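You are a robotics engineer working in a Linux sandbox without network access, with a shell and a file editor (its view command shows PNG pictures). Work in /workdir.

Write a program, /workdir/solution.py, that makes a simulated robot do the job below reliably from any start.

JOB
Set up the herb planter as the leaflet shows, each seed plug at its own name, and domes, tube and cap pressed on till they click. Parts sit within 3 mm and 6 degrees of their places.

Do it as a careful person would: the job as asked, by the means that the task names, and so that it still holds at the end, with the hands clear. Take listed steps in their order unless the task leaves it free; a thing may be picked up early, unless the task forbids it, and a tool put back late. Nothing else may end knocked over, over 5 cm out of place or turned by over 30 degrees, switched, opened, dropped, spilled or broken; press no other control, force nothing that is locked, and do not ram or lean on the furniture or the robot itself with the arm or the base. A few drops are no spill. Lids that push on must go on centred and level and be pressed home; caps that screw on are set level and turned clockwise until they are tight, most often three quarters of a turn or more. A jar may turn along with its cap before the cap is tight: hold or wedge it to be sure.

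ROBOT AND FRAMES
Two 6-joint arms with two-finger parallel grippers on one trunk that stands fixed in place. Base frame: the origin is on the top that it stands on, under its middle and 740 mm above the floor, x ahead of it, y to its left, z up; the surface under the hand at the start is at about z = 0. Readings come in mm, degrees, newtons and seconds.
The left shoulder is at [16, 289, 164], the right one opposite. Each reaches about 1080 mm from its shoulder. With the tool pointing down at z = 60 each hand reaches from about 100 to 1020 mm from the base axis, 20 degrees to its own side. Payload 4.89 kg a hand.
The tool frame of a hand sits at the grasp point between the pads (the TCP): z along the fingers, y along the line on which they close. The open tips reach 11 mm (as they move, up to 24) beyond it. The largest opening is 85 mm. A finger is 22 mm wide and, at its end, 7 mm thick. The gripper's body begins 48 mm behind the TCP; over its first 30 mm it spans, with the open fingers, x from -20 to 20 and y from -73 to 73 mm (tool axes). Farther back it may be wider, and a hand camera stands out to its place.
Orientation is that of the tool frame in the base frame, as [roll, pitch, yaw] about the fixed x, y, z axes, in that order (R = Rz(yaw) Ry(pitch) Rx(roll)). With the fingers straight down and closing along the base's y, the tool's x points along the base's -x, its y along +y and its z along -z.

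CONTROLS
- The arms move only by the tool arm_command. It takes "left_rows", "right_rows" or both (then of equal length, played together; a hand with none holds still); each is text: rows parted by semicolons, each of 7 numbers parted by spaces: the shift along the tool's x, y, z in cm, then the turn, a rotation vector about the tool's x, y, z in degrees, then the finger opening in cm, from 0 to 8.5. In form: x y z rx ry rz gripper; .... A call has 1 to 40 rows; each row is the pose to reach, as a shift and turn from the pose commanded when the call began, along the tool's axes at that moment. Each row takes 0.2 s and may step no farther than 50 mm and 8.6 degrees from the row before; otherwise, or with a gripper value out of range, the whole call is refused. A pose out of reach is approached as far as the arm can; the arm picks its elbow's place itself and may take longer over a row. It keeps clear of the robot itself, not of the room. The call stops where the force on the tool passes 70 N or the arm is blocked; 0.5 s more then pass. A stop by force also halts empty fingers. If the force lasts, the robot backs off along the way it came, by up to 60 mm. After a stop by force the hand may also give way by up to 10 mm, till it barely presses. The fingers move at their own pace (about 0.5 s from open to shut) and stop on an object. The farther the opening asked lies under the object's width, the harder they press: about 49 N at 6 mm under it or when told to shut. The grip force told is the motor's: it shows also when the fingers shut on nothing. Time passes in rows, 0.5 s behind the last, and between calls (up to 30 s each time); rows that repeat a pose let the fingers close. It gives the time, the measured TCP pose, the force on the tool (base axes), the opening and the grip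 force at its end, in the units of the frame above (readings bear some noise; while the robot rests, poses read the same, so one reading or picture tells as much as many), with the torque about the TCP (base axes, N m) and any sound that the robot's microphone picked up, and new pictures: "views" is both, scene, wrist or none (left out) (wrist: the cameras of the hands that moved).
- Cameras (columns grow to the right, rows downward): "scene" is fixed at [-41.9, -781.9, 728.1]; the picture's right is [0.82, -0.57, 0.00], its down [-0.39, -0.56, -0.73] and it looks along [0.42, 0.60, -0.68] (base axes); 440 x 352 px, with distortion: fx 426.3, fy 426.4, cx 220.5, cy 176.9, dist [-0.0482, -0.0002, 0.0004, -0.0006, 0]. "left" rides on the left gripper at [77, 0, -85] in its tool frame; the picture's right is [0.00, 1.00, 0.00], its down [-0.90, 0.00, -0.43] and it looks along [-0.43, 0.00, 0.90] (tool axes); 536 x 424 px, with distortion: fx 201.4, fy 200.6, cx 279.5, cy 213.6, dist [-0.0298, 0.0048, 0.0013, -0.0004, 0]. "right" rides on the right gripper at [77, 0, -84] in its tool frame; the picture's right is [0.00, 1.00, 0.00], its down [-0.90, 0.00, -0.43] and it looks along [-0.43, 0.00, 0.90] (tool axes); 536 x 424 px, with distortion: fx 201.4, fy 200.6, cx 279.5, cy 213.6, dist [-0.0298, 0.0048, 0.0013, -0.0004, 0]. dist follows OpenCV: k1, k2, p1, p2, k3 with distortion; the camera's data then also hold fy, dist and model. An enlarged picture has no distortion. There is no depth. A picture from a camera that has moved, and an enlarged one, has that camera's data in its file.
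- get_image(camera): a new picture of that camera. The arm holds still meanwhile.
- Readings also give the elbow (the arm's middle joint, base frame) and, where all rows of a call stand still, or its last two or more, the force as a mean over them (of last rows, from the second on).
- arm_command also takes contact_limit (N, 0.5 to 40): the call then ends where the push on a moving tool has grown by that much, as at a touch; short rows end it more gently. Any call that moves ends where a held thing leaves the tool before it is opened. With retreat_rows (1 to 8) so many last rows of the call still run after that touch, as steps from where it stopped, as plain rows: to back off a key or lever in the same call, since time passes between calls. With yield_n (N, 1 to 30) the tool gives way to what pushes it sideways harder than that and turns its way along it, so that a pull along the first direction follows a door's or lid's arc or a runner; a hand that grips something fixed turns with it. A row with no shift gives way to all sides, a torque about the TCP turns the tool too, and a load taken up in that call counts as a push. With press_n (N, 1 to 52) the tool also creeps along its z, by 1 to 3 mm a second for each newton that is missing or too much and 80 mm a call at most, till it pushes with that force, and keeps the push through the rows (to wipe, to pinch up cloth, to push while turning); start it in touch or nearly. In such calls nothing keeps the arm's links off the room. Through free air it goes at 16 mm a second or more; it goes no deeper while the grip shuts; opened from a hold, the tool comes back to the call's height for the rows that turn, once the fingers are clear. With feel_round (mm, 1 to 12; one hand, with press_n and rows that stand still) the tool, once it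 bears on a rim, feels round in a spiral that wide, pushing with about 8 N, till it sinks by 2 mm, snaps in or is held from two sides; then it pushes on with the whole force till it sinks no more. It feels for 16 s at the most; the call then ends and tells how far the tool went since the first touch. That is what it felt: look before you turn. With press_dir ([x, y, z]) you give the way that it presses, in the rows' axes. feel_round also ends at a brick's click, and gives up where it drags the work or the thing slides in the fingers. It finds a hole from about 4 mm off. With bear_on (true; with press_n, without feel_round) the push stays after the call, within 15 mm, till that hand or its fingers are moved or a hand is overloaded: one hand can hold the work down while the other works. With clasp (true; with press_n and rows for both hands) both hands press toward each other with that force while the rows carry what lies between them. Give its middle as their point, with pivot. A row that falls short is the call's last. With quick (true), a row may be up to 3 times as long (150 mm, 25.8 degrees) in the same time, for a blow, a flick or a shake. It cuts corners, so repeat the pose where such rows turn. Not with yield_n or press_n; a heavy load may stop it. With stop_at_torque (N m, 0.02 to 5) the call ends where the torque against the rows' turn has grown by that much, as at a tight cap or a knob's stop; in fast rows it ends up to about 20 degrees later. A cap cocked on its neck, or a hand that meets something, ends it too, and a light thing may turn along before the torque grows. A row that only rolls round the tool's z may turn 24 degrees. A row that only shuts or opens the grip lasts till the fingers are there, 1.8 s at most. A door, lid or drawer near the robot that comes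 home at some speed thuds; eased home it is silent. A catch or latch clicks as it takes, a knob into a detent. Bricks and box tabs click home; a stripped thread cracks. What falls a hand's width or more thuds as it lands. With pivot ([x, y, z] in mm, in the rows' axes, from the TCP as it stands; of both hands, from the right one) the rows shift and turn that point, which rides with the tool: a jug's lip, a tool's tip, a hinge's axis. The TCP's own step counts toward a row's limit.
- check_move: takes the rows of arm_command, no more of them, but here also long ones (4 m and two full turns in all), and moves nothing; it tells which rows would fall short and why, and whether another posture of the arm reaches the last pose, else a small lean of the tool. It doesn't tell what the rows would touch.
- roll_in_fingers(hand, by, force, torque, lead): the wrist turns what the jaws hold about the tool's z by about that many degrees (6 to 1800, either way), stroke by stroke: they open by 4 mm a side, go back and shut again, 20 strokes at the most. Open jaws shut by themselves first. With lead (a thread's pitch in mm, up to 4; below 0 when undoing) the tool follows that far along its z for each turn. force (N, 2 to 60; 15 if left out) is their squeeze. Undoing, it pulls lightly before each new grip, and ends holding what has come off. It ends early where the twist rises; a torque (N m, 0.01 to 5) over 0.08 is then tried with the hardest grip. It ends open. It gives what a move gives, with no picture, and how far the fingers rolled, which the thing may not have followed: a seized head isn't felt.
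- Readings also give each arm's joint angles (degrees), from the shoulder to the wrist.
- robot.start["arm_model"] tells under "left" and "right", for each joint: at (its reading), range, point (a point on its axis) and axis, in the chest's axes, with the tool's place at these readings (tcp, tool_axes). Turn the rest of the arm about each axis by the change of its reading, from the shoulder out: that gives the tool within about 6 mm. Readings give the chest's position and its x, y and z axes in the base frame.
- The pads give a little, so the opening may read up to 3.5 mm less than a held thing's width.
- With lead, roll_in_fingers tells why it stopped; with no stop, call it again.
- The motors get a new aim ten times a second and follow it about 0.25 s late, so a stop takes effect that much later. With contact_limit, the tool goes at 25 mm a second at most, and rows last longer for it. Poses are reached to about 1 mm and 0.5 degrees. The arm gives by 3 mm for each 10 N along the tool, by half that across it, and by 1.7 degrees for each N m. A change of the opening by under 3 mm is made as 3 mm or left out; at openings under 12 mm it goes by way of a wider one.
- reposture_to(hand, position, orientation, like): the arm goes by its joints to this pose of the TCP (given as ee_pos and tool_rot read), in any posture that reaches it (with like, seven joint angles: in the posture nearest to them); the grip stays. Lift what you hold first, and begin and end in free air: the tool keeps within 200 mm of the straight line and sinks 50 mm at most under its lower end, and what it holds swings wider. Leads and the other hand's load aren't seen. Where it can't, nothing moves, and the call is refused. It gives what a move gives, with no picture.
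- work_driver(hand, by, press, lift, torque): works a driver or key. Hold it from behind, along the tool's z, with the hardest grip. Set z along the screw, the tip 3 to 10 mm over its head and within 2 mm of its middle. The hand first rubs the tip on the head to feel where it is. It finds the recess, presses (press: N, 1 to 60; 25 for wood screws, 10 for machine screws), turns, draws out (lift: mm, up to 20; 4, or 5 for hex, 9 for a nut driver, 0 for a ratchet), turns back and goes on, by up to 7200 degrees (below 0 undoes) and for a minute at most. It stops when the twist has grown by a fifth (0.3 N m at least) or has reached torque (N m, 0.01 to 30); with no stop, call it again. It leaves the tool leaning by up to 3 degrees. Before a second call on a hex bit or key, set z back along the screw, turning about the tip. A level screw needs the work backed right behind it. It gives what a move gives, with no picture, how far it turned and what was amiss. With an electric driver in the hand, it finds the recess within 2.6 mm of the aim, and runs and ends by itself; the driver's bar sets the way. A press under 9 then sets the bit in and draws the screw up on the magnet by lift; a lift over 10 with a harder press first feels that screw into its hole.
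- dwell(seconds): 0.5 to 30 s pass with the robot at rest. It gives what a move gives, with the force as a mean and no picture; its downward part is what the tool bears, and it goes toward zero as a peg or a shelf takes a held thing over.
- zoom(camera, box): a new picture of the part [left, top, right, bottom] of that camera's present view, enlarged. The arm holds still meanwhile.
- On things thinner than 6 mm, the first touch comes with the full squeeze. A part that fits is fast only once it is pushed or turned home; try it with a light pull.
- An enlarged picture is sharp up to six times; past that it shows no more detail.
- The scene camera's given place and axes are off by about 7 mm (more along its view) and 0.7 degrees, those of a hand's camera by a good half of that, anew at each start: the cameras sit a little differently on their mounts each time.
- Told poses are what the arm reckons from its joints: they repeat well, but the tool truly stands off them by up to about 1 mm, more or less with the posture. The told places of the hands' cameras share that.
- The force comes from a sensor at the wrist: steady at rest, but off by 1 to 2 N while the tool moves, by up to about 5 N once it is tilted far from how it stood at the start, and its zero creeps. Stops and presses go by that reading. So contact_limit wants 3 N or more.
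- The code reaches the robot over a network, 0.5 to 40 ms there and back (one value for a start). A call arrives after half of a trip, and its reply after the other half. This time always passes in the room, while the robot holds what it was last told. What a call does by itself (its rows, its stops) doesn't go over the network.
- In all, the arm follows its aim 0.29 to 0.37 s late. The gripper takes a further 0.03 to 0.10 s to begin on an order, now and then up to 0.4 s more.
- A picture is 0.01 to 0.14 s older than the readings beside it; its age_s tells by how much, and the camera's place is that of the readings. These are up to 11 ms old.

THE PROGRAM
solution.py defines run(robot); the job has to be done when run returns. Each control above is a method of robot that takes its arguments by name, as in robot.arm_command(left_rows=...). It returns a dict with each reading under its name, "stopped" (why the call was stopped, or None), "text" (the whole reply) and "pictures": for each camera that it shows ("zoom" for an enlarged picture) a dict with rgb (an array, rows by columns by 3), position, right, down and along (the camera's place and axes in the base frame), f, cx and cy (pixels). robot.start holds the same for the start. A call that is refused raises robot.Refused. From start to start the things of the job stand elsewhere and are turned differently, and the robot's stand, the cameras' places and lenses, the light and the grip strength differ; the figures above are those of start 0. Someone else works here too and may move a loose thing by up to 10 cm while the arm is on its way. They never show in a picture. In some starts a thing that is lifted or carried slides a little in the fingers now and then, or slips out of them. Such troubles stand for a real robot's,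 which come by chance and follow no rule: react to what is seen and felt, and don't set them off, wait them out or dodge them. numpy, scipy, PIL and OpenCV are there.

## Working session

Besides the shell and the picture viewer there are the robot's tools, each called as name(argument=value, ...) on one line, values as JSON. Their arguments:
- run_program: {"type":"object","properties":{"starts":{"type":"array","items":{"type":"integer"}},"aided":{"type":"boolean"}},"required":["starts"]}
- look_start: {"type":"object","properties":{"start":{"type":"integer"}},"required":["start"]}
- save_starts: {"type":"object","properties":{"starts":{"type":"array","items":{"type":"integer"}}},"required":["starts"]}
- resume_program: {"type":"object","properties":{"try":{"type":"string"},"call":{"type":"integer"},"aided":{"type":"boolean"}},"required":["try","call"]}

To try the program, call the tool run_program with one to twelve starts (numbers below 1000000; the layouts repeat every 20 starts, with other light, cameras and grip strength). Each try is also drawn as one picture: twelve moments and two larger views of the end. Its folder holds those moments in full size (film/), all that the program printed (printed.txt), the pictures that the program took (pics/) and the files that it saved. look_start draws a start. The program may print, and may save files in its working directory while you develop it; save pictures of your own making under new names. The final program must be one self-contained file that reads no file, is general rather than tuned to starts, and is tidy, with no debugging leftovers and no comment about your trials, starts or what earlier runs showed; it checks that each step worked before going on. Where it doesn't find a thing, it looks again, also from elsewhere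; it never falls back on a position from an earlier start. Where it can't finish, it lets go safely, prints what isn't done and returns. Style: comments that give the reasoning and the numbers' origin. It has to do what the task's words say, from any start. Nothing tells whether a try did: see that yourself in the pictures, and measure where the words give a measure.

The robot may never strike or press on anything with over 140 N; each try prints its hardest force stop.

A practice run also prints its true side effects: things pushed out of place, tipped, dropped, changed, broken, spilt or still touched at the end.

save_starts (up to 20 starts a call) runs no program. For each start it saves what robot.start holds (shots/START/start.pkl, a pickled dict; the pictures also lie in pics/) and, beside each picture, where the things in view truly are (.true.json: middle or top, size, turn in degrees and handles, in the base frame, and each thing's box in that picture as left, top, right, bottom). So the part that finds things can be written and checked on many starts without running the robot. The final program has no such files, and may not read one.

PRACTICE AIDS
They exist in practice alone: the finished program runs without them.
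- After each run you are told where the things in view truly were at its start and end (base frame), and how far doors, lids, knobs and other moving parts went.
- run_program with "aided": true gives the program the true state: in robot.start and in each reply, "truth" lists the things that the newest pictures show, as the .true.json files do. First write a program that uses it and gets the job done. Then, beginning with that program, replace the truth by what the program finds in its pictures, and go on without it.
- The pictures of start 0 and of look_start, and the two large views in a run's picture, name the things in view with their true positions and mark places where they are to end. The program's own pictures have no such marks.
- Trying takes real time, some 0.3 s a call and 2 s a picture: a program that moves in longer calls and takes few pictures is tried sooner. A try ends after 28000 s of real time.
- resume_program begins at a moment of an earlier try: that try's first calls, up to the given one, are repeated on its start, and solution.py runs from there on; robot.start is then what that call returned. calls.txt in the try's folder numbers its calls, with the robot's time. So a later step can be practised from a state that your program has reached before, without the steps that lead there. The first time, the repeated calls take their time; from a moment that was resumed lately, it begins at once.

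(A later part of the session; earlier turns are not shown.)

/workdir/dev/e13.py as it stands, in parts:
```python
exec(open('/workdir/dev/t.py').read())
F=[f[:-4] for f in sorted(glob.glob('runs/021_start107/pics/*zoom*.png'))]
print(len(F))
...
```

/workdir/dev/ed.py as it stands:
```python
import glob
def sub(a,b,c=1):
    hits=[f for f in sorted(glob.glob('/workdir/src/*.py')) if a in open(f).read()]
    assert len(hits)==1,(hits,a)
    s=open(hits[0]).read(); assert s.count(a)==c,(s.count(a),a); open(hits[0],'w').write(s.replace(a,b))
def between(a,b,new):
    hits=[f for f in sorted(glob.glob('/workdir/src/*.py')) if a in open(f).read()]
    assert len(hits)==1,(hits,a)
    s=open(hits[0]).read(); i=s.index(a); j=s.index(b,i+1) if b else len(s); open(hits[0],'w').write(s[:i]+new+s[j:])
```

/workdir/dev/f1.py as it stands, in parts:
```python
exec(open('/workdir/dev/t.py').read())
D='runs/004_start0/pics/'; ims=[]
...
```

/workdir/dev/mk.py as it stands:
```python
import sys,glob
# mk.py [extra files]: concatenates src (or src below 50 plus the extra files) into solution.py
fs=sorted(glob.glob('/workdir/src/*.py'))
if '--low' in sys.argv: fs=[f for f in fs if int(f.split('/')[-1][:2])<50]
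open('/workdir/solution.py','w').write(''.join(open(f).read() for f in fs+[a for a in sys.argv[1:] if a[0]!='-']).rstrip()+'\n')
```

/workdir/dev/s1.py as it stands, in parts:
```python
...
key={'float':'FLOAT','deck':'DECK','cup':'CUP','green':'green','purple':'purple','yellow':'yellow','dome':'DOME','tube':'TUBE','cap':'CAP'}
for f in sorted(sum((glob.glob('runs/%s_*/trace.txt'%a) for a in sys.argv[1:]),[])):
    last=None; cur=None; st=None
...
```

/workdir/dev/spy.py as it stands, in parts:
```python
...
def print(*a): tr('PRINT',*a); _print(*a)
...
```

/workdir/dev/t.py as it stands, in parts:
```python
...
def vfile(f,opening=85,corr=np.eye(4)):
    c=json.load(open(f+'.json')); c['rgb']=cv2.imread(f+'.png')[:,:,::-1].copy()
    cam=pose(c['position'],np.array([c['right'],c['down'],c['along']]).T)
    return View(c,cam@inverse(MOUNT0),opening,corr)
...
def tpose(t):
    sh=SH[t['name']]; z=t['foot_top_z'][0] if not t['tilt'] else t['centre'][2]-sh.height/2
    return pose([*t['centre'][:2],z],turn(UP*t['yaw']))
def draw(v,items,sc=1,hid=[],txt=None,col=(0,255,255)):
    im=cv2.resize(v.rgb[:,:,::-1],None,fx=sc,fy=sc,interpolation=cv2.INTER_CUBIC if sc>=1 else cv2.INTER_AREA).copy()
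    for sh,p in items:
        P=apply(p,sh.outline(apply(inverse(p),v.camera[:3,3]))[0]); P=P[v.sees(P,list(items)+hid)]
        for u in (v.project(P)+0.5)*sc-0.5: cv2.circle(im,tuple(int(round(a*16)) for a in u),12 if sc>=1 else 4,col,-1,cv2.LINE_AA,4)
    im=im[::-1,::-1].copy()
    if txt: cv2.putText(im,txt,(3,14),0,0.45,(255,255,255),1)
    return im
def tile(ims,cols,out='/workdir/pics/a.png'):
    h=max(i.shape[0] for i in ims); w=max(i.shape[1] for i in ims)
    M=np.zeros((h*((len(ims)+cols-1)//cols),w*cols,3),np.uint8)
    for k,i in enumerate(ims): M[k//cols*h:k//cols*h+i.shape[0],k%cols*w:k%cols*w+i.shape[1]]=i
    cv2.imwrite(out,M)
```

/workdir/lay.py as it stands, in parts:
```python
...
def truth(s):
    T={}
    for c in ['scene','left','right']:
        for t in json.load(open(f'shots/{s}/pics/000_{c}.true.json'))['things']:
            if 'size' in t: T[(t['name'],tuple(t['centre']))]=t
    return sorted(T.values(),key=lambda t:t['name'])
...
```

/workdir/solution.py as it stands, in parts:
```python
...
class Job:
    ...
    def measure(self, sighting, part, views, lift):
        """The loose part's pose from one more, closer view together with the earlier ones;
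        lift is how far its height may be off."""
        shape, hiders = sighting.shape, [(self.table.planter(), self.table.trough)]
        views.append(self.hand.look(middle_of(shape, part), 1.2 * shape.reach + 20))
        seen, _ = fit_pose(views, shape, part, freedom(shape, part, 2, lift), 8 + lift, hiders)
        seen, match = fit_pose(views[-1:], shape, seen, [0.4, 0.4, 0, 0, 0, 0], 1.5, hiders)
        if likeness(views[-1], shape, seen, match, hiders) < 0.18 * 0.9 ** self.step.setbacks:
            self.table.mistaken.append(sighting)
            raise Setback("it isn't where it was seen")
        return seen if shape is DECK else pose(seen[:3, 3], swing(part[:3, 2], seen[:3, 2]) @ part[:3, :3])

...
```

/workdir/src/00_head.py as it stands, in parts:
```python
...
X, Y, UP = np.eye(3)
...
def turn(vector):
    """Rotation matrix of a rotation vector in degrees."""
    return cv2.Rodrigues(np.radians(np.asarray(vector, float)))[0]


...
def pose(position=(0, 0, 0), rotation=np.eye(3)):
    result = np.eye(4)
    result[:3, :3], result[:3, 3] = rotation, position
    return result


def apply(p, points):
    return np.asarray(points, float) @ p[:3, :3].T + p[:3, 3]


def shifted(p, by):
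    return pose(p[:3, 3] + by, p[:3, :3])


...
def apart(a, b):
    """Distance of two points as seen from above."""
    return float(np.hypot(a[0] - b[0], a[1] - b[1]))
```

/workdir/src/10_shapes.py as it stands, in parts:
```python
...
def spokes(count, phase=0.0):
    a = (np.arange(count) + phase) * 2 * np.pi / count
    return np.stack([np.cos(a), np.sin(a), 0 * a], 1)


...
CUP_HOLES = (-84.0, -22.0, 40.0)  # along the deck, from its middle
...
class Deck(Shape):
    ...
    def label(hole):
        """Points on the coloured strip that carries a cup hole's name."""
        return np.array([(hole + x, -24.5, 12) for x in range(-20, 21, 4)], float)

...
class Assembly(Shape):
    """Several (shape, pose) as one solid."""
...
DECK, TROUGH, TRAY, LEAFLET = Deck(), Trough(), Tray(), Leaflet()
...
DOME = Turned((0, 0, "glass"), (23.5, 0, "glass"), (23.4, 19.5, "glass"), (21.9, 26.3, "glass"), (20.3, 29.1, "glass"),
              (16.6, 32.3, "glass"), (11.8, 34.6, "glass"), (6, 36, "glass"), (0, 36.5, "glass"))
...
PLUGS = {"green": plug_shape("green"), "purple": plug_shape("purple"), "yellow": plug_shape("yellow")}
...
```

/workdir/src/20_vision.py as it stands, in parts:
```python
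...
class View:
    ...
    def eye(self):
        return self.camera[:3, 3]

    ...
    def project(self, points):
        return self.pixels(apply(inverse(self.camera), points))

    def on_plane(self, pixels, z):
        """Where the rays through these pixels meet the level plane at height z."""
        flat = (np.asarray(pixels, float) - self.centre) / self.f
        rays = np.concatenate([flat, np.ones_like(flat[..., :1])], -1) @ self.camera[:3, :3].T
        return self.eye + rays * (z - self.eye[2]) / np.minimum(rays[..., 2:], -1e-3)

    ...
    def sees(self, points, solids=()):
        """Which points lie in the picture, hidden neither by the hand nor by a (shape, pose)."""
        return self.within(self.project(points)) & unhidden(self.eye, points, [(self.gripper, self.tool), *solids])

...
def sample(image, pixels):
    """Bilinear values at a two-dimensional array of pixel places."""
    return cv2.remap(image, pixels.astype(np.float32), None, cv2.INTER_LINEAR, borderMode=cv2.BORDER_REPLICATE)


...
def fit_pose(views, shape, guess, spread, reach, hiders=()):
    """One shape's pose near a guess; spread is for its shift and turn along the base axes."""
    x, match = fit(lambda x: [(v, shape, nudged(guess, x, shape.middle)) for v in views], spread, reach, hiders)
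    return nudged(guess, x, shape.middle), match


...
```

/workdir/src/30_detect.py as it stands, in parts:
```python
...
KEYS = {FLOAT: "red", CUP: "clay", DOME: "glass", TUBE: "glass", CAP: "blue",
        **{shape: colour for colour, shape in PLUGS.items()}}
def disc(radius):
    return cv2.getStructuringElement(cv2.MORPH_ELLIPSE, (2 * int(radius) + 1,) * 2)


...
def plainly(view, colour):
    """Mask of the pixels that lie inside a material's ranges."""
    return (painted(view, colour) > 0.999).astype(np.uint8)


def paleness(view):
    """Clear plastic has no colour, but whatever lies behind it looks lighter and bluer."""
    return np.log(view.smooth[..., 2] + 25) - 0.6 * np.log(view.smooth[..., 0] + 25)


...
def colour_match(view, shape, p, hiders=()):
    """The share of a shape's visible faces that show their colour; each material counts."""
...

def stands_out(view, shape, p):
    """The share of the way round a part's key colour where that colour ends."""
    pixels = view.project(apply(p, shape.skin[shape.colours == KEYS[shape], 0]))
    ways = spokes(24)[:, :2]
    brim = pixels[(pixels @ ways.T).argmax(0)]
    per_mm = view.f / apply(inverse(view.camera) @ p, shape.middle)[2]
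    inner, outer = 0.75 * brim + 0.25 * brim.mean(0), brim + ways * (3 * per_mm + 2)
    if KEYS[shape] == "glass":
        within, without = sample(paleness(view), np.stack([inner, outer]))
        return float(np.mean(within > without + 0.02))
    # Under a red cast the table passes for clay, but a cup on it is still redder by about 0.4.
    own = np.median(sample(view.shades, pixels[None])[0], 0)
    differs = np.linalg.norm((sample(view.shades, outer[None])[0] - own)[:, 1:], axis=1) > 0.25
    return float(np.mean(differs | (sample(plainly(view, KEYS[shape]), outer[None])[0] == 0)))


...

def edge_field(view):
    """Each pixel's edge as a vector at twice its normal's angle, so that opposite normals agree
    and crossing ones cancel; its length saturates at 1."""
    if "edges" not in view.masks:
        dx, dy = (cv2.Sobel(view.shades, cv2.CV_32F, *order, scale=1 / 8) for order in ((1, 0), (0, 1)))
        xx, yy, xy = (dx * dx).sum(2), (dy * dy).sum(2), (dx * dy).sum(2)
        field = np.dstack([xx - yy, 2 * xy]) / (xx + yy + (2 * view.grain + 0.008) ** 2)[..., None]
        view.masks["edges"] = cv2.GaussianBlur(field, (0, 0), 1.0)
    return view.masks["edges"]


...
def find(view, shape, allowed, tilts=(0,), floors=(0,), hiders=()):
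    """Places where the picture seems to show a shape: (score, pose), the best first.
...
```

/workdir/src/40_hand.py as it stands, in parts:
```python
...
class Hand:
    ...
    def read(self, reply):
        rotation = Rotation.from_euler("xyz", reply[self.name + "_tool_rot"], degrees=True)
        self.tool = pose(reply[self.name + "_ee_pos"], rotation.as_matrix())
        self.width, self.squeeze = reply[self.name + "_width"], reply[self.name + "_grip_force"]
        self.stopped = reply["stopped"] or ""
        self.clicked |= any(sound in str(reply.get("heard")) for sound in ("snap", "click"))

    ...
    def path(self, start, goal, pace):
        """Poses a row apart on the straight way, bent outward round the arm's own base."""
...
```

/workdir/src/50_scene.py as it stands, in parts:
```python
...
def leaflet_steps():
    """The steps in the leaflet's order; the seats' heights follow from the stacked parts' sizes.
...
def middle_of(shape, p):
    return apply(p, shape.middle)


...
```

```bash
cd /workdir && cat > /tmp/edit3.py <<'EOF'
exec(open('/workdir/dev/ed.py').read())
between('def stands_out(view, shape, p):','def edge_field(view):','''def silhouette(view, shape, p):
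    """Pixels on a part's key colour, 24 directions round it and the outermost pixel in each."""
    pixels, ways = view.project(apply(p, shape.skin[shape.colours == KEYS[shape], 0])), spokes(24)[:, :2]
    return pixels, ways, pixels[(pixels @ ways.T).argmax(0)]


def stands_out(view, shape, p):
    """The share of the way round a part's key colour where that colour ends."""
    pixels, ways, brim = silhouette(view, shape, p)
    per_mm = view.f / apply(inverse(view.camera) @ p, shape.middle)[2]
    inner, outer = 0.75 * brim + 0.25 * brim.mean(0), brim + ways * (3 * per_mm + 2)
    if KEYS[shape] == "glass":
        within, without = sample(paleness(view), np.stack([inner, outer]))
        return float(np.mean(within > without + 0.02))
    # Under a red cast the table passes for clay, but a cup on it is still redder by about 0.4.
    own = np.median(sample(view.shades, pixels[None])[0], 0)
    differs = np.linalg.norm((sample(view.shades, outer[None])[0] - own)[:, 1:], axis=1) > 0.25
    return float(np.mean(differs | (sample(plainly(view, KEYS[shape]), outer[None])[0] == 0)))


def pale_crown(view, p):
    """What a dome's crown adds to the match of its rim, which all but vanishes in light from above.

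    A crown is paler than what lies round it by about 0.15, and hardly anything else by 0.05. The
    cap of 0.2 keeps a pale spot without any rim from being taken for sure."""
    brim = silhouette(view, DOME, p)[2]
    rings = sample(paleness(view), np.array([s * brim + (1 - s) * brim.mean(0) for s in (0.2, 0.4, 0.6, 1.25)]))
    return float(np.interp(np.median(rings[:3]) - np.percentile(rings[3], 80), (0.05, 0.15), (0, 0.2)))


def likeness(view, shape, p, match, hiders=()):
    """How sure it is (0 to about 1) that a fitted outline belongs to this very shape."""
    whole = min(1.0, view.sees(apply(p, shape.skin[::3, 0]), hiders).mean() / 0.7)
    if shape is DOME:
        match += pale_crown(view, p)
    return match * whole * colour_match(view, shape, p, hiders) * (stands_out(view, shape, p) if shape in KEYS else 1)


''')
sub('''A crown is paler than what lies round it by about 0.15, and hardly anything else by 0.05. The
    cap of 0.2 keeps''','''A crown is paler than what lies round it by about 0.15, and little else by even 0.05. The
    limit of 0.2 keeps''')
EOF
python /tmp/edit3.py && cat > dev/z4.py <<'EOF'
exec(open('/workdir/dev/y3.py').read().split('def one')[0])
def one(s):
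    T=truth(s%20); tp=[tpose(t) for t in T if t['name']=='seed dome']; tr=[tpose(t) for t in T if t['name']=='herb trough'][0]
    xm=[t for t in T if 'leaflet' in t['name']][0]['centre'][0]-80
    st=leaflet_steps()[:8]
    for a,x in zip(st[5:],CUP_HOLES): a.seat[0,3]=x
    hid=[(Assembly([(TROUGH,np.eye(4))]+[(a.shape,a.seat) for a in st]),tr)]; o=[]; c=[]
    for f in sorted(glob.glob(f'keep/{s}/*zoom*.png')):
        k=int(f.split('/')[-1][:3])
        if k<262: continue
        v=vfile(f[:-4],65)
        if v.eye[2]>435 and len(o)<22:
            F=[(a,p) for a,p in find(v,DOME,lambda P:(P[:,0]>70)&(P[:,0]<xm)&(np.abs(P[:,1]+80)<640),(0,),(2,),hid) if all(apart(v.on_plane(v.project(middle_of(DOME,p)),114),apply(tr,(x,0,0)))>22 for x in CUP_HOLES)]
            on=lambda p:min(apart(p[:3,3],q[:3,3]) for q in tp)<30
            b=max([(a,p[:2,3].round().tolist()) for a,p in F if not on(p)],default=(0,0))
            o.append('%.2f/%.2f'%(max([a for a,p in F if on(p)],default=0),b[0])+(str(b[1]) if b[0]>0.25 else ''))
        elif v.eye[2]<200:
            for p in tp:
                if apart(v.tool[:3,3],p[:3,3])<15:
                    q,m=fit_pose([v],DOME,p,[4,4,0,0,0,0],12); c.append('%d m%.2f crown%.2f like%.2f'%(k,m,pale_crown(v,q),likeness(v,DOME,q,m)))
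    return s,o,c
if __name__=='__main__':
    for s,o,c in Pool(2).map(one,(286,250)): print(s,'true/false',*o); print('  close',c)
EOF
OMP_NUM_THREADS=1 OPENBLAS_NUM_THREADS=1 python dev/z4.py
```

```text
286 true/false 0.81/0.14 0.38/0.11 0.00/0.11 0.26/0.10 0.44/0.12 0.00/0.15 0.41/0.13 0.00/0.24 0.13/0.11 0.46/0.26[125.0, -279.0] 0.00/0.15 0.34/0.12 0.00/0.16 0.41/0.12 0.33/0.17 0.51/0.12 0.37/0.14 0.43/0.12 0.00/0.13 0.45/0.11 0.00/0.17 0.15/0.14
  close ['273 m0.31 crown0.20 like0.51', '399 m0.25 crown0.20 like0.45', '472 m0.29 crown0.20 like0.49']
250 true/false 0.31/0.08 0.30/0.13 0.23/0.11 0.30/0.09 0.00/0.20 0.53/0.09 0.42/0.19 0.34/0.09 0.22/0.13 0.28/0.11 0.00/0.20 0.55/0.11 0.33/0.09 0.20/0.12 0.18/0.12 0.23/0.11 0.00/0.16 0.52/0.10 0.00/0.20 0.19/0.15 0.17/0.33[117.0, -294.0] 0.00/0.20
  close ['287 m0.27 crown0.00 like0.12', '317 m0.26 crown0.02 like0.20', '390 m0.29 crown0.00 like0.21', '464 m0.30 crown0.00 like0.14']
```

```bash
cd /workdir && cat > dev/z5.py <<'EOF'
exec(open('/workdir/dev/y3.py').read().split('def one')[0])
rng=np.random.default_rng(1)
for s,ks in((286,(273,399,472)),(250,(287,317,390,464))):
    tp=[tpose(t) for t in truth(s%20) if t['name']=='seed dome']
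    for k in ks:
        v=vfile(f'keep/{s}/{k}_zoom',65); p=min(tp,key=lambda p:apart(v.tool[:3,3],p[:3,3]))
        p,m=fit_pose([v],DOME,p,[4,4,4,0,0,0],12); p,m=fit_pose([v],DOME,p,[1,1,2,0,0,0],3); L=[]
        for _ in range(30):
            d=rng.uniform(10,45); g=shifted(p,turn(UP*rng.uniform(0,360))@X*d)
            q,_=fit_pose([v],DOME,g,[2,2,1,0,0,0],9); q,mm=fit_pose([v],DOME,q,[.4,.4,0,0,0,0],1.5)
            e=apart(q[:3,3],p[:3,3])
            if e>5: L.append((round(float((mm+pale_crown(v,q))*colour_match(v,DOME,q)*stands_out(v,DOME,q)),2),round(e)))
        print(s,k,'true m%.2f s%.2f like %.2f'%(m,stands_out(v,DOME,p),likeness(v,DOME,p,m)),'wrong',sorted(L)[::-1][:4])
EOF
python dev/z5.py
```

```text
286 273 true m0.68 s1.00 like 0.88 wrong [(0.14, 12), (0.13, 17), (0.13, 14), (0.08, 18)]
286 399 true m0.67 s1.00 like 0.87 wrong [(0.13, 17), (0.05, 21), (0.04, 21), (0.01, 47)]
286 472 true m0.68 s1.00 like 0.88 wrong [(0.12, 16), (0.08, 17), (0.06, 13), (0.04, 20)]
250 287 true m0.38 s0.42 like 0.16 wrong [(0.04, 18), (0.03, 9), (0.02, 13), (0.01, 45)]
250 317 true m0.48 s0.67 like 0.32 wrong [(0.21, 14), (0.17, 12), (0.12, 15), (0.08, 23)]
250 390 true m0.53 s0.62 like 0.33 wrong [(0.11, 15), (0.08, 16), (0.08, 8), (0.07, 16)]
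250 464 true m0.48 s0.46 like 0.22 wrong [(0.04, 23), (0.04, 14), (0.03, 22), (0.01, 47)]
```

```bash
cd /workdir && cat > /tmp/edit4.py <<'EOF'
exec(open('/workdir/dev/ed.py').read())
sub('''        if likeness(views[-1], shape, seen, match, hiders) < 0.18 * 0.9 ** self.step.setbacks:
''','''        least = 0.14 if shape is DOME else 0.18  # in light from the side only half of a dome is pale
        if likeness(views[-1], shape, seen, match, hiders) < least * 0.9 ** self.step.setbacks:
''')
EOF
python /tmp/edit4.py && python dev/mk.py && python -c "import solution" && awk 'length>120' solution.py | wc -l; grep -c "pickle\|open(" solution.py; cp solution.py dev/final_v4.py; diff dev/final_v3.py solution.py | grep -c '^[<>]'; rm -rf __pycache__
```

```text
0
0
27
```

run_program(starts=[400,401,402,403,404,405,406,407,408,409])

```text
start 400: the program ran to its end; ended at 612 s after 407 calls; force stops 0; side effects: none; picture: runs/034_start400/film.png
truly, at the start (base frame, mm): herb trough middle [320.0, -151.0, 40.0], turned 6.0 degrees; cork float middle [309.0, 72.0, 53.0], turned -89.0 degrees; oak pot deck middle [503.0, 155.0, 22.0], turned -89.0 degrees; seed cup middle [397.0, 238.0, 35.0], turned -89.0 degrees; basil seed plug middle [297.0, -508.0, 29.0], turned -117.0 degrees; seed cup middle [398.0, 156.0, 35.0], turned -89.0 degrees; chives seed plug middle [255.0, -341.0, 29.0], turned -33.0 degrees; seed cup middle [433.0, -32.0, 31.0], turned -25.0 degrees; thyme seed plug middle [293.0, -428.0, 29.0], turned -37.0 degrees; seed dome middle [384.0, -343.0, 22.0], turned -87.0 degrees; seed dome middle [388.0, -423.0, 22.0], turned -87.0 degrees; seed dome middle [392.0, -503.0, 22.0], turned -87.0 degrees; water level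 tube middle [307.0, 222.0, 32.0], turned -89.0 degrees; filler cap middle [488.0, -418.0, 13.0], turned -87.0 degrees; second herb planter tray middle [388.0, -423.0, 6.0], turned -87.0 degrees; herb planter leaflet middle [685.0, -157.0, 133.0], turned -88.0 degrees
truly, at the end (base frame, mm): herb trough middle [320.0, -151.0, 40.0], turned 6.0 degrees; cork float middle [409.0, -143.0, 65.0], turned -83.0 degrees; oak pot deck middle [320.0, -151.0, 76.0], turned 6.0 degrees; seed cup middle [237.0, -159.0, 71.0], turned -63.0 degrees; seed cup middle [299.0, -154.0, 71.0], turned -59.0 degrees; seed cup middle [361.0, -147.0, 71.0], turned -3.0 degrees; seed dome middle [237.0, -159.0, 114.0], turned -72.0 degrees; seed dome middle [361.0, -147.0, 114.0], turned -61.0 degrees; seed dome middle [299.0, -154.0, 114.0], turned -31.0 degrees; water level tube middle [410.0, -142.0, 100.0], turned -94.0 degrees; filler cap middle [410.0, -142.0, 128.0], turned -72.0 degrees; blue t-shirt middle [399.0, 406.0, 39.0], its own corners (two of the hem, then the upper outer ends) [[403.0, 328.0, 7.0], [372.0, 411.0, 2.0], [498.0, 425.0, 1.0], [327.0, 349.0, 3.0]], the middle of its top edge [474.0, 466.0, 7.0], 15% lying open; second herb planter tray middle [388.0, -423.0, 6.0], turned -87.0 degrees
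cup 1: it isn't where it was seen
The planter is set up.

start 401: the program ran to its end; ended at 586 s after 386 calls; force stops 0; side effects: none; picture: runs/034_start401/film.png
truly, at the start (base frame, mm): herb trough middle [330.0, -87.0, 40.0], turned -96.0 degrees; cork float middle [255.0, 125.0, 53.0], turned -90.0 degrees; oak pot deck middle [466.0, 203.0, 22.0], turned -105.0 degrees; seed cup middle [345.0, 290.0, 35.0], turned -90.0 degrees; basil seed plug middle [255.0, -465.0, 29.0], turned -120.0 degrees; seed cup middle [345.0, 208.0, 35.0], turned -90.0 degrees; chives seed plug middle [202.0, -197.0, 25.0], turned -175.0 degrees; seed cup middle [463.0, -48.0, 31.0], turned 9.0 degrees; thyme seed plug middle [255.0, -385.0, 29.0], turned -40.0 degrees; seed dome middle [316.0, -306.0, 22.0], turned 16.0 degrees; seed dome middle [350.0, -385.0, 22.0], turned -90.0 degrees; seed dome middle [350.0, -465.0, 22.0], turned -90.0 degrees; water level tube middle [255.0, 275.0, 32.0], turned -90.0 degrees; filler cap middle [450.0, -385.0, 13.0], turned -90.0 degrees; herb planter leaflet middle [635.0, -90.0, 133.0], turned -90.0 degrees; first herb planter tray middle [350.0, 205.0, 8.0], turned -90.0 degrees
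truly, at the end (base frame, mm): herb trough middle [330.0, -87.0, 40.0], turned -96.0 degrees; cork float middle [320.0, -177.0, 65.0], turned -96.0 degrees; oak pot deck middle [330.0, -87.0, 76.0], turned -96.0 degrees; seed cup middle [339.0, -3.0, 71.0], turned -96.0 degrees; seed cup middle [332.0, -65.0, 71.0], turned -126.0 degrees; seed cup middle [327.0, -127.0, 71.0], turned -51.0 degrees; seed dome middle [332.0, -65.0, 114.0], turned 40.0 degrees; seed dome middle [327.0, -127.0, 114.0], turned -56.0 degrees; seed dome middle [339.0, -3.0, 114.0], turned -26.0 degrees; water level tube middle [321.0, -176.0, 100.0], turned -146.0 degrees; filler cap middle [321.0, -176.0, 128.0], turned -35.0 degrees; blue t-shirt middle [349.0, 456.0, 39.0], its own corners (two of the hem, then the upper outer ends) [[353.0, 378.0, 7.0], [322.0, 461.0, 2.0], [448.0, 475.0, 1.0], [277.0, 399.0, 3.0]], the middle of its top edge [424.0, 516.0, 7.0], 15% lying open; second herb planter tray middle [350.0, -385.0, 6.0], turned -90.0 degrees
The planter is set up.

start 402: the program ran to its end; ended at 649 s after 427 calls; force stops 0; side effects: none; picture: runs/034_start402/film.png
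truly, at the start (base frame, mm): herb trough middle [407.0, -132.0, 40.0], turned -173.0 degrees; cork float middle [300.0, 122.0, 53.0], turned -89.0 degrees; oak pot deck middle [565.0, 229.0, 17.0], turned -152.0 degrees; seed cup middle [387.0, 289.0, 35.0], turned -89.0 degrees; basil seed plug middle [291.0, -465.0, 29.0], turned -123.0 degrees; seed cup middle [389.0, 207.0, 35.0], turned -89.0 degrees; chives seed plug middle [296.0, -278.0, 29.0], turned -162.0 degrees; seed cup middle [517.0, -18.0, 31.0], turned -162.0 degrees; thyme seed plug middle [295.0, -385.0, 29.0], turned -43.0 degrees; seed dome middle [393.0, -309.0, 22.0], turned -93.0 degrees; seed dome middle [390.0, -389.0, 22.0], turned -93.0 degrees; seed dome middle [386.0, -469.0, 22.0], turned -93.0 degrees; water level tube middle [297.0, 272.0, 32.0], turned -89.0 degrees; filler cap middle [490.0, -394.0, 13.0], turned -93.0 degrees; herb planter leaflet middle [675.0, -98.0, 133.0], turned -90.0 degrees; second herb planter tray middle [390.0, -389.0, 6.0], turned -93.0 degrees
truly, at the end (base frame, mm): herb trough middle [407.0, -132.0, 40.0], turned -173.0 degrees; cork float middle [317.0, -143.0, 65.0], turned -92.0 degrees; oak pot deck middle [406.0, -132.0, 76.0], turned -173.0 degrees; seed cup middle [490.0, -121.0, 71.0], turned -72.0 degrees; seed cup middle [429.0, -129.0, 71.0], turned -80.0 degrees; chives seed plug middle [428.0, -129.0, 87.0], turned -153.0 degrees; seed cup middle [367.0, -136.0, 71.0], turned -134.0 degrees; seed dome middle [490.0, -121.0, 114.0], turned -106.0 degrees; seed dome middle [367.0, -136.0, 114.0], turned -74.0 degrees; seed dome middle [429.0, -129.0, 114.0], turned -46.0 degrees; water level tube middle [317.0, -143.0, 100.0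], turned -92.0 degrees; filler cap middle [317.0, -143.0, 128.0], turned -65.0 degrees; blue t-shirt middle [399.0, 456.0, 39.0], its own corners (two of the hem, then the upper outer ends) [[403.0, 378.0, 7.0], [372.0, 461.0, 2.0], [498.0, 475.0, 1.0], [327.0, 399.0, 3.0]], the middle of its top edge [474.0, 516.0, 7.0], 15% lying open; second herb planter tray middle [390.0, -389.0, 6.0], turned -93.0 degrees
green plug: it isn't where it was seen
green plug: the fingers met something on the way down
The planter is set up.

start 403: the program ran to its end; ended at 595 s after 380 calls; force stops 0; side effects: none; picture: runs/034_start403/film.png
truly, at the start (base frame, mm): herb trough middle [269.0, -80.0, 40.0], turned -93.0 degrees; cork float middle [203.0, 127.0, 53.0], turned -89.0 degrees; oak pot deck middle [397.0, 210.0, 22.0], turned -89.0 degrees; seed cup middle [290.0, 294.0, 35.0], turned -89.0 degrees; basil seed plug middle [203.0, -460.0, 29.0], turned -121.0 degrees; seed cup middle [292.0, 212.0, 35.0], turned -89.0 degrees; chives seed plug middle [204.0, -314.0, 29.0], turned 100.0 degrees; seed cup middle [398.0, -82.0, 31.0], turned 138.0 degrees; thyme seed plug middle [204.0, -380.0, 29.0], turned -41.0 degrees; seed dome middle [300.0, -301.0, 22.0], turned -91.0 degrees; seed dome middle [299.0, -381.0, 22.0], turned -91.0 degrees; seed dome middle [298.0, -461.0, 22.0], turned -91.0 degrees; water level tube middle [201.0, 277.0, 32.0], turned -89.0 degrees; filler cap middle [399.0, -382.0, 13.0], turned -91.0 degrees; herb planter leaflet middle [574.0, -46.0, 133.0], turned -89.0 degrees; first herb planter tray middle [297.0, 209.0, 8.0], turned -89.0 degrees
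truly, at the end (base frame, mm): herb trough middle [269.0, -80.0, 40.0], turned -93.0 degrees; cork float middle [264.0, -170.0, 65.0], turned -92.0 degrees; oak pot deck middle [269.0, -80.0, 76.0], turned -93.0 degrees; seed cup middle [270.0, -58.0, 71.0], turned -122.0 degrees; seed cup middle [274.0, 3.0, 71.0], turned -102.0 degrees; seed cup middle [268.0, -120.0, 71.0], turned 75.0 degrees; seed dome middle [270.0, -58.0, 114.0], turned -62.0 degrees; seed dome middle [268.0, -120.0, 114.0], turned -48.0 degrees; water level tube middle [265.0, -170.0, 100.0], turned -142.0 degrees; filler cap middle [265.0, -170.0, 128.0], turned -33.0 degrees; blue t-shirt middle [299.0, 456.0, 39.0], its own corners (two of the hem, then the upper outer ends) [[303.0, 378.0, 7.0], [272.0, 461.0, 2.0], [398.0, 475.0, 1.0], [227.0, 399.0, 3.0]], the middle of its top edge [374.0, 516.0, 7.0], 15% lying open; second herb planter tray middle [299.0, -381.0, 6.0], turned -91.0 degrees
The planter is set up.

start 404: the program ran to its end; ended at 586 s after 382 calls; force stops 0; side effects: none; picture: runs/034_start404/film.png
truly, at the start (base frame, mm): herb trough middle [334.0, -128.0, 40.0], turned -90.0 degrees; cork float middle [254.0, 77.0, 53.0], turned -88.0 degrees; oak pot deck middle [446.0, 164.0, 22.0], turned -88.0 degrees; seed cup middle [338.0, 245.0, 35.0], turned -88.0 degrees; basil seed plug middle [260.0, -532.0, 29.0], turned -120.0 degrees; seed cup middle [341.0, 164.0, 35.0], turned -88.0 degrees; chives seed plug middle [217.0, -224.0, 25.0], turned -163.0 degrees; seed cup middle [457.0, -250.0, 31.0], turned -170.0 degrees; thyme seed plug middle [260.0, -452.0, 29.0], turned -40.0 degrees; seed dome middle [329.0, -350.0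, 22.0], turned 147.0 degrees; seed dome middle [355.0, -453.0, 22.0], turned -90.0 degrees; seed dome middle [355.0, -533.0, 22.0], turned -90.0 degrees; water level tube middle [248.0, 227.0, 32.0], turned -88.0 degrees; filler cap middle [455.0, -453.0, 13.0], turned -90.0 degrees; herb planter leaflet middle [638.0, -135.0, 133.0], turned -90.0 degrees; first herb planter tray middle [346.0, 161.0, 8.0], turned -88.0 degrees
truly, at the end (base frame, mm): herb trough middle [334.0, -128.0, 40.0], turned -90.0 degrees; cork float middle [335.0, -217.0, 65.0], turned -87.0 degrees; oak pot deck middle [333.0, -128.0, 76.0], turned -90.0 degrees; seed cup middle [334.0, -105.0, 71.0], turned -118.0 degrees; seed cup middle [333.0, -43.0, 71.0], turned -98.0 degrees; seed cup middle [334.0, -168.0, 71.0], turned -140.0 degrees; seed dome middle [334.0, -105.0, 114.0], turned 118.0 degrees; seed dome middle [334.0, -168.0, 114.0], turned -50.0 degrees; seed dome middle [333.0, -43.0, 114.0], turned -20.0 degrees; water level tube middle [334.0, -218.0, 100.0], turned -128.0 degrees; filler cap middle [334.0, -218.0, 128.0], turned -30.0 degrees; blue t-shirt middle [349.0, 405.0, 39.0], its own corners (two of the hem, then the upper outer ends) [[353.0, 328.0, 7.0], [322.0, 411.0, 2.0], [449.0, 425.0, 1.0], [277.0, 349.0, 3.0]], the middle of its top edge [424.0, 466.0, 7.0], 15% lying open; second herb planter tray middle [355.0, -453.0, 6.0], turned -90.0 degrees
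The planter is set up.

start 405: the program ran to its end; ended at 587 s after 382 calls; force stops 0; side effects: none; picture: runs/034_start405/film.png
truly, at the start (base frame, mm): herb trough middle [299.0, -91.0, 40.0], turned -178.0 degrees; cork float middle [253.0, 152.0, 53.0], turned -92.0 degrees; oak pot deck middle [451.0, 224.0, 22.0], turned -92.0 degrees; seed cup middle [350.0, 313.0, 35.0], turned -92.0 degrees; basil seed plug middle [255.0, -415.0, 29.0], turned -120.0 degrees; seed cup middle [346.0, 231.0, 35.0], turned -92.0 degrees; chives seed plug middle [255.0, -255.0, 29.0], turned -80.0 degrees; seed cup middle [368.0, 127.0, 35.0], turned -171.0 degrees; thyme seed plug middle [255.0, -335.0, 29.0], turned -40.0 degrees; seed dome middle [320.0, -235.0, 22.0], turned -64.0 degrees; seed dome middle [350.0, -335.0, 22.0], turned -90.0 degrees; seed dome middle [350.0, -415.0, 22.0], turned -90.0 degrees; water level tube middle [259.0, 302.0, 32.0], turned -92.0 degrees; filler cap middle [450.0, -335.0, 13.0], turned -90.0 degrees; first herb planter tray middle [351.0, 228.0, 8.0], turned -92.0 degrees; herb planter leaflet middle [635.0, -41.0, 133.0], turned -91.0 degrees
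truly, at the end (base frame, mm): herb trough middle [299.0, -91.0, 40.0], turned -178.0 degrees; cork float middle [209.0, -95.0, 65.0], turned -101.0 degrees; oak pot deck middle [299.0, -92.0, 76.0], turned -177.0 degrees; seed cup middle [260.0, -93.0, 71.0], turned -79.0 degrees; seed cup middle [384.0, -88.0, 71.0], turned -89.0 degrees; seed cup middle [322.0, -90.0, 71.0], turned -159.0 degrees; seed dome middle [384.0, -88.0, 114.0], turned -121.0 degrees; seed dome middle [322.0, -90.0, 114.0], turned -78.0 degrees; seed dome middle [260.0, -93.0, 114.0], turned -28.0 degrees; water level tube middle [210.0, -96.0, 100.0], turned -100.0 degrees; filler cap middle [210.0, -96.0, 128.0], turned -49.0 degrees; blue t-shirt middle [349.0, 505.0, 39.0], its own corners (two of the hem, then the upper outer ends) [[353.0, 428.0, 7.0], [322.0, 511.0, 2.0], [449.0, 525.0, 1.0], [277.0, 449.0, 3.0]], the middle of its top edge [424.0, 566.0, 7.0], 15% lying open; second herb planter tray middle [350.0, -335.0, 6.0], turned -90.0 degrees
The planter is set up.

start 406: the program ran to its end; ended at 574 s after 387 calls; force stops 0; side effects: none; picture: runs/034_start406/film.png
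truly, at the start (base frame, mm): herb trough middle [233.0, -24.0, 40.0], turned 2.0 degrees; oak pot deck middle [388.0, 207.0, 22.0], turned -92.0 degrees; seed cup middle [286.0, 295.0, 35.0], turned -92.0 degrees; basil seed plug middle [201.0, -458.0, 29.0], turned -121.0 degrees; seed cup middle [284.0, 213.0, 35.0], turned -92.0 degrees; chives seed plug middle [188.0, -267.0, 29.0], turned 69.0 degrees; seed cup middle [368.0, -137.0, 31.0], turned -52.0 degrees; thyme seed plug middle [203.0, -378.0, 29.0], turned -41.0 degrees; seed dome middle [315.0, -285.0, 22.0], turned -141.0 degrees; seed dome middle [298.0, -381.0, 22.0], turned -91.0 degrees; seed dome middle [296.0, -461.0, 22.0], turned -91.0 degrees; filler cap middle [398.0, -383.0, 13.0], turned -91.0 degrees; herb planter leaflet middle [577.0, -84.0, 133.0], turned -90.0 degrees; first herb planter tray middle [289.0, 210.0, 8.0], turned -92.0 degrees; blue t-shirt middle [299.0, 455.0, 39.0], its own corners (two of the hem, then the upper outer ends) [[303.0, 378.0, 7.0], [272.0, 461.0, 2.0], [399.0, 475.0, 1.0], [227.0, 399.0, 3.0]], the middle of its top edge [374.0, 516.0, 7.0], 15% lying open; second herb planter tray middle [298.0, -381.0, 6.0], turned -91.0 degrees
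truly, at the end (base frame, mm): herb trough middle [233.0, -24.0, 40.0], turned 2.0 degrees; cork float middle [323.0, -21.0, 65.0], turned -90.0 degrees; oak pot deck middle [232.0, -24.0, 76.0], turned 2.0 degrees; seed cup middle [211.0, -24.0, 71.0], turned -110.0 degrees; seed cup middle [149.0, -26.0, 71.0], turned -79.0 degrees; seed cup middle [273.0, -23.0, 71.0], turned -61.0 degrees; seed dome middle [273.0, -23.0, 114.0], turned -60.0 degrees; water level tube middle [322.0, -21.0, 100.0], turned -100.0 degrees; filler cap middle [322.0, -21.0, 128.0], turned -60.0 degrees; blue t-shirt middle [299.0, 455.0, 39.0], its own corners (two of the hem, then the upper outer ends) [[303.0, 378.0, 7.0], [272.0, 461.0, 2.0], [399.0, 475.0, 1.0], [227.0, 399.0, 3.0]], the middle of its top edge [374.0, 516.0, 7.0], 15% lying open; second herb planter tray middle [298.0, -381.0, 6.0], turned -91.0 degrees
The planter is set up.

start 407: the program ran to its end; ended at 587 s after 379 calls; force stops 0; side effects: none; picture: runs/034_start407/film.png
truly, at the start (base frame, mm): herb trough middle [301.0, -100.0, 40.0], turned -87.0 degrees; cork float middle [215.0, 136.0, 53.0], turned -89.0 degrees; oak pot deck middle [408.0, 220.0, 22.0], turned -89.0 degrees; seed cup middle [301.0, 303.0, 35.0], turned -89.0 degrees; basil seed plug middle [204.0, -467.0, 29.0], turned -120.0 degrees; seed cup middle [303.0, 221.0, 35.0], turned -89.0 degrees; chives seed plug middle [198.0, -273.0, 29.0], turned 168.0 degrees; seed cup middle [418.0, -78.0, 31.0], turned -165.0 degrees; thyme seed plug middle [204.0, -387.0, 29.0], turned -40.0 degrees; seed dome middle [299.0, -307.0, 22.0], turned -90.0 degrees; seed dome middle [299.0, -387.0, 22.0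], turned -90.0 degrees; seed dome middle [299.0, -467.0, 22.0], turned -90.0 degrees; water level tube middle [211.0, 286.0, 32.0], turned -89.0 degrees; filler cap middle [399.0, -387.0, 13.0], turned -90.0 degrees; herb planter leaflet middle [585.0, -90.0, 133.0], turned -90.0 degrees; first herb planter tray middle [308.0, 218.0, 8.0], turned -89.0 degrees
truly, at the end (base frame, mm): herb trough middle [301.0, -100.0, 40.0], turned -87.0 degrees; cork float middle [306.0, -190.0, 65.0], turned -95.0 degrees; oak pot deck middle [301.0, -100.0, 76.0], turned -87.0 degrees; seed cup middle [297.0, -17.0, 71.0], turned -96.0 degrees; seed cup middle [300.0, -78.0, 71.0], turned -146.0 degrees; seed cup middle [304.0, -139.0, 71.0], turned 179.0 degrees; seed dome middle [304.0, -139.0, 114.0], turned -67.0 degrees; seed dome middle [297.0, -17.0, 114.0], turned -47.0 degrees; seed dome middle [300.0, -78.0, 114.0], turned -37.0 degrees; water level tube middle [306.0, -190.0, 100.0], turned -136.0 degrees; filler cap middle [306.0, -190.0, 128.0], turned -27.0 degrees; blue t-shirt middle [299.0, 456.0, 39.0], its own corners (two of the hem, then the upper outer ends) [[303.0, 378.0, 7.0], [272.0, 461.0, 2.0], [398.0, 475.0, 1.0], [227.0, 399.0, 3.0]], the middle of its top edge [374.0, 516.0, 7.0], 15% lying open; second herb planter tray middle [299.0, -387.0, 6.0], turned -90.0 degrees
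The planter is set up.

start 408: the program ran to its end; ended at 587 s after 384 calls; force stops 0; side effects: none; picture: runs/034_start408/film.png
truly, at the start (base frame, mm): herb trough middle [316.0, -86.0, 40.0], turned -144.0 degrees; cork float middle [316.0, 137.0, 53.0], turned -90.0 degrees; oak pot deck middle [476.0, 188.0, 22.0], turned 89.0 degrees; seed cup middle [407.0, 302.0, 35.0], turned -90.0 degrees; basil seed plug middle [309.0, -459.0, 29.0], turned -116.0 degrees; seed cup middle [407.0, 220.0, 35.0], turned -90.0 degrees; chives seed plug middle [257.0, -311.0, 29.0], turned 158.0 degrees; seed cup middle [507.0, -8.0, 31.0], turned 92.0 degrees; thyme seed plug middle [304.0, -379.0, 29.0], turned -36.0 degrees; seed dome middle [393.0, -293.0, 22.0], turned -86.0 degrees; seed dome middle [399.0, -372.0, 22.0], turned -86.0 degrees; seed dome middle [404.0, -452.0, 22.0], turned -86.0 degrees; water level tube middle [317.0, 287.0, 32.0], turned -90.0 degrees; filler cap middle [498.0, -366.0, 13.0], turned -86.0 degrees; first herb planter tray middle [412.0, 217.0, 8.0], turned -90.0 degrees; herb planter leaflet middle [685.0, -90.0, 133.0], turned -90.0 degrees
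truly, at the end (base frame, mm): herb trough middle [316.0, -86.0, 40.0], turned -144.0 degrees; cork float middle [243.0, -139.0, 65.0], turned -94.0 degrees; oak pot deck middle [315.0, -86.0, 76.0], turned -144.0 degrees; seed cup middle [334.0, -73.0, 71.0], turned -84.0 degrees; seed cup middle [384.0, -36.0, 71.0], turned -105.0 degrees; seed cup middle [284.0, -110.0, 71.0], turned 97.0 degrees; seed dome middle [384.0, -36.0, 114.0], turned -81.0 degrees; seed dome middle [334.0, -73.0, 114.0], turned -59.0 degrees; seed dome middle [284.0, -110.0, 114.0], turned -30.0 degrees; water level tube middle [243.0, -139.0, 100.0], turned -64.0 degrees; filler cap middle [243.0, -139.0, 128.0], turned -60.0 degrees; blue t-shirt middle [399.0, 456.0, 39.0], its own corners (two of the hem, then the upper outer ends) [[403.0, 378.0, 7.0], [372.0, 461.0, 2.0], [498.0, 475.0, 1.0], [327.0, 399.0, 3.0]], the middle of its top edge [474.0, 516.0, 7.0], 15% lying open; second herb planter tray middle [399.0, -372.0, 6.0], turned -86.0 degrees
The planter is set up.

start 409: the program ran to its end; ended at 579 s after 381 calls; force stops 0; side effects: none; picture: runs/034_start409/film.png
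truly, at the start (base frame, mm): herb trough middle [363.0, -97.0, 40.0], turned 98.0 degrees; cork float middle [305.0, 125.0, 53.0], turned -90.0 degrees; oak pot deck middle [500.0, 205.0, 22.0], turned -90.0 degrees; seed cup middle [395.0, 290.0, 35.0], turned -90.0 degrees; basil seed plug middle [291.0, -483.0, 29.0], turned -118.0 degrees; seed cup middle [395.0, 208.0, 35.0], turned -90.0 degrees; chives seed plug middle [286.0, -323.0, 29.0], turned -78.0 degrees; seed cup middle [498.0, -79.0, 31.0], turned 147.0 degrees; thyme seed plug middle [289.0, -403.0, 29.0], turned -38.0 degrees; seed dome middle [394.0, -292.0, 22.0], turned -173.0 degrees; seed dome middle [383.0, -400.0, 22.0], turned -88.0 degrees; seed dome middle [386.0, -480.0, 22.0], turned -88.0 degrees; water level tube middle [305.0, 275.0, 32.0], turned -90.0 degrees; filler cap middle [483.0, -396.0, 13.0], turned -88.0 degrees; second herb planter tray middle [383.0, -400.0, 6.0], turned -88.0 degrees; herb planter leaflet middle [685.0, -90.0, 133.0], turned -90.0 degrees
truly, at the end (base frame, mm): herb trough middle [363.0, -97.0, 40.0], turned 98.0 degrees; cork float middle [351.0, -8.0, 65.0], turned -92.0 degrees; oak pot deck middle [363.0, -98.0, 76.0], turned 98.0 degrees; seed cup middle [367.0, -120.0, 71.0], turned -143.0 degrees; seed cup middle [375.0, -181.0, 71.0], turned -143.0 degrees; chives seed plug middle [367.0, -119.0, 87.0], turned -71.0 degrees; seed cup middle [358.0, -57.0, 71.0], turned -174.0 degrees; seed dome middle [358.0, -57.0, 114.0], turned 145.0 degrees; seed dome middle [367.0, -120.0, 114.0], turned -40.0 degrees; seed dome middle [375.0, -181.0, 114.0], turned -40.0 degrees; water level tube middle [351.0, -9.0, 100.0], turned -132.0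 degrees; filler cap middle [351.0, -9.0, 128.0], turned -19.0 degrees; blue t-shirt middle [399.0, 456.0, 39.0], its own corners (two of the hem, then the upper outer ends) [[403.0, 378.0, 7.0], [372.0, 461.0, 2.0], [498.0, 475.0, 1.0], [327.0, 399.0, 3.0]], the middle of its top edge [474.0, 516.0, 7.0], 15% lying open; second herb planter tray middle [383.0, -400.0, 6.0], turned -88.0 degrees
The planter is set up.
```

```bash
cd /workdir && cat > dev/plugs.py <<'EOF'
# for each try: the latest-stage hand-camera picture that shows all three plugs in their cups
exec(open('/workdir/dev/t.py').read())
sys.path.insert(0,'/workdir'); from lay import truth
ims=[]
for d in sorted(glob.glob('runs/%s_*'%sys.argv[1])):
    s=int(d.split('start')[1]); tr=[tpose(t) for t in truth(s%20) if t['name']=='herb trough'][0]; best=(-1,None)
    P=apply(tr,[(x,0,112) for x in CUP_HOLES])
    for f in sorted(glob.glob(d+'/pics/*zoom*.png'))[40:]:
        v=vfile(f[:-4]); u=v.project(P)
        if not v.within(u).all(): continue
        m=np.zeros(v.rgb.shape[:2],np.uint8); r=int(np.linalg.norm(u[0]-u[2])/7)
        for c in u: cv2.circle(m,tuple(int(a) for a in c),r,1,-1)
        n=min((cv2.erode(plainly(v,c),disc(4))&m).sum() for c in PLUGS)
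        if n>best[0]: best=(n,v)
    v=best[1]
    if v is None: continue
    G=np.stack(np.meshgrid(np.linspace(-150,130,448),np.linspace(60,-60,192),[92.]),-1)[:,:,0]
    im=cv2.remap(v.rgb[:,:,::-1],v.project(apply(tr,G)).astype(np.float32),None,cv2.INTER_CUBIC); cv2.putText(im,str(s),(3,14),0,0.5,(255,255,255),1); ims.append(im)
tile(ims,int(sys.argv[2]),'pics/plugs.png')
EOF
python dev/plugs.py $(ls runs | tail -1 | cut -c1-3) 4
```

```text
(no output)
```

View /workdir/pics/plugs.png

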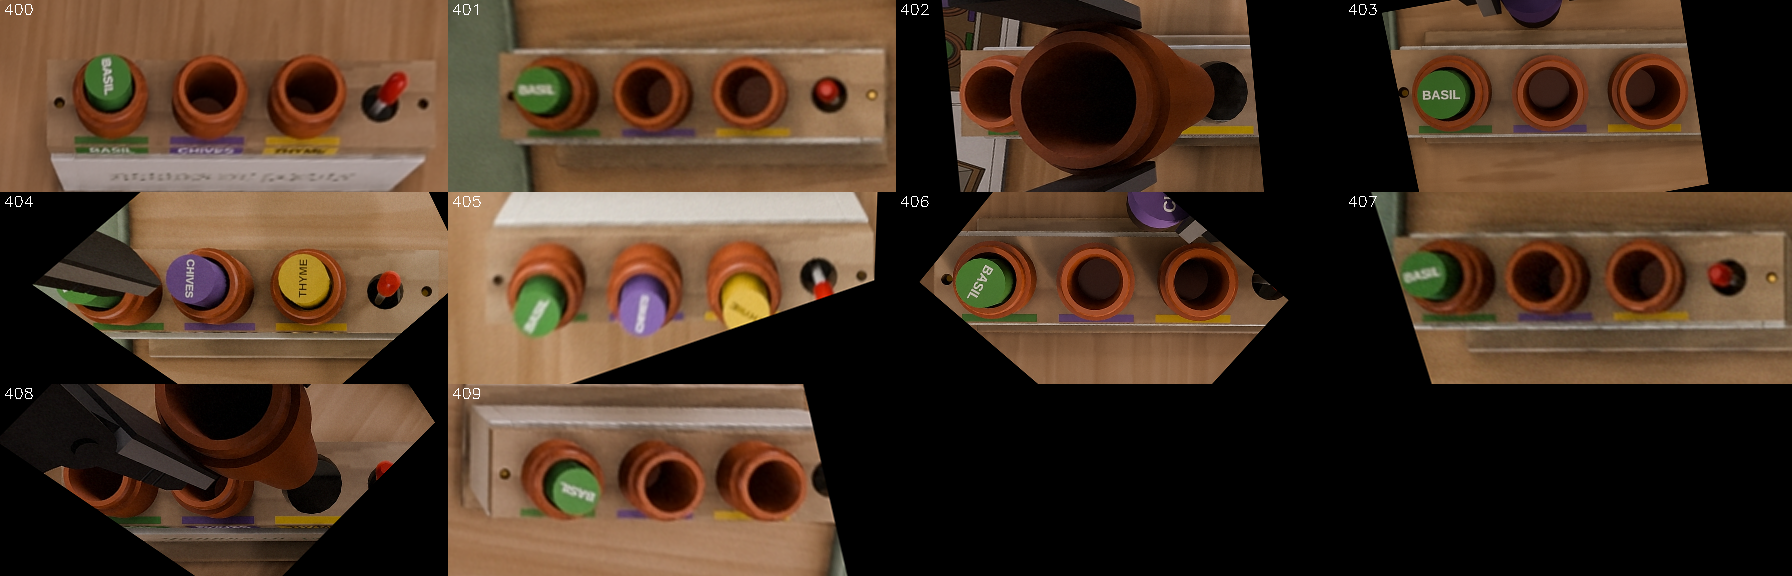

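```bash
cd /workdir && cat > dev/plugs.py <<'EOF'
# for each try and cup: the picture that shows a plug in it best, seen from above with its name strip
exec(open('/workdir/dev/t.py').read())
sys.path.insert(0,'/workdir'); from lay import truth
ims=[]
for d in sorted(glob.glob('runs/%s_*'%sys.argv[1])):
    s=int(d.split('start')[1]); tr=[tpose(t) for t in truth(s%20) if t['name']=='herb trough'][0]
    V=[vfile(f[:-4]) for f in sorted(glob.glob(d+'/pics/*zoom*.png'))[40:]]; row=[]
    for x in CUP_HOLES:
        P=apply(tr,np.vstack([r*spokes(12) for r in(5,10)])+[x,0,112.5]); Lb=apply(tr,DECK.label(x)+70*UP)
        def sc(v): return max(sample(plainly(v,c),v.project(P)[None]).mean() for c in PLUGS)*(0.5+max(sample(plainly(v,c),v.project(Lb)[None]).mean() for c in PLUGS)) if v.within(v.project(P)).all() else -1
        v=max(V,key=sc)
        G=np.stack(np.meshgrid(np.linspace(x-33,x+33,100),np.linspace(33,-43,115),[92.]),-1)[:,:,0]
        row.append(cv2.remap(v.rgb[:,:,::-1],v.project(apply(tr,G)).astype(np.float32),None,cv2.INTER_AREA))
    im=np.hstack(row+[np.zeros((115,12,3),np.uint8)]); cv2.putText(im,str(s),(1,11),0,0.4,(255,255,255),1); ims.append(im)
tile(ims,int(sys.argv[2]),'pics/plugs.png')
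EOF
python dev/plugs.py 034 5; cat > dev/z6.py <<'EOF'
exec(open('/workdir/dev/t.py').read())
sys.path.insert(0,'/workdir'); from lay import truth
ims=[]
for s,xs in((403,(-84,)),(406,(-84,-22))):
    tr=[tpose(t) for t in truth(s%20) if t['name']=='herb trough'][0]; fs=sorted(glob.glob(f'runs/034_start{s}/pics/*zoom*.png'))
    for x in xs:
        for f in fs[::-1]:
            v=vfile(f[:-4]); p=tr@pose((x,0,96))
            if v.sees(apply(p,DOME.skin[:,0])).mean()>0.8:
                ims.append(draw(v,[(DOME,p)],0.5,txt=f'{s} {f[-12:-9]} of {fs[-1][-12:-9]}')); break
fs=[f for f in sorted(glob.glob('runs/034_start402/pics/*zoom*.png')) if 165<int(f[-12:-9])<222]
for f in fs[:9]: ims.append(draw(vfile(f[:-4]),[],0.5,txt='402 '+f[-12:-9]))
tile(ims,6)
a,b=cv2.imread('pics/plugs.png'),cv2.imread('pics/a.png'); w=max(a.shape[1],b.shape[1])
cv2.imwrite('pics/a.png',np.vstack([np.pad(i,((0,0),(0,w-i.shape[1]),(0,0))) for i in(a,b)]))
EOF
python dev/z6.py
```

```text
(no output)
```

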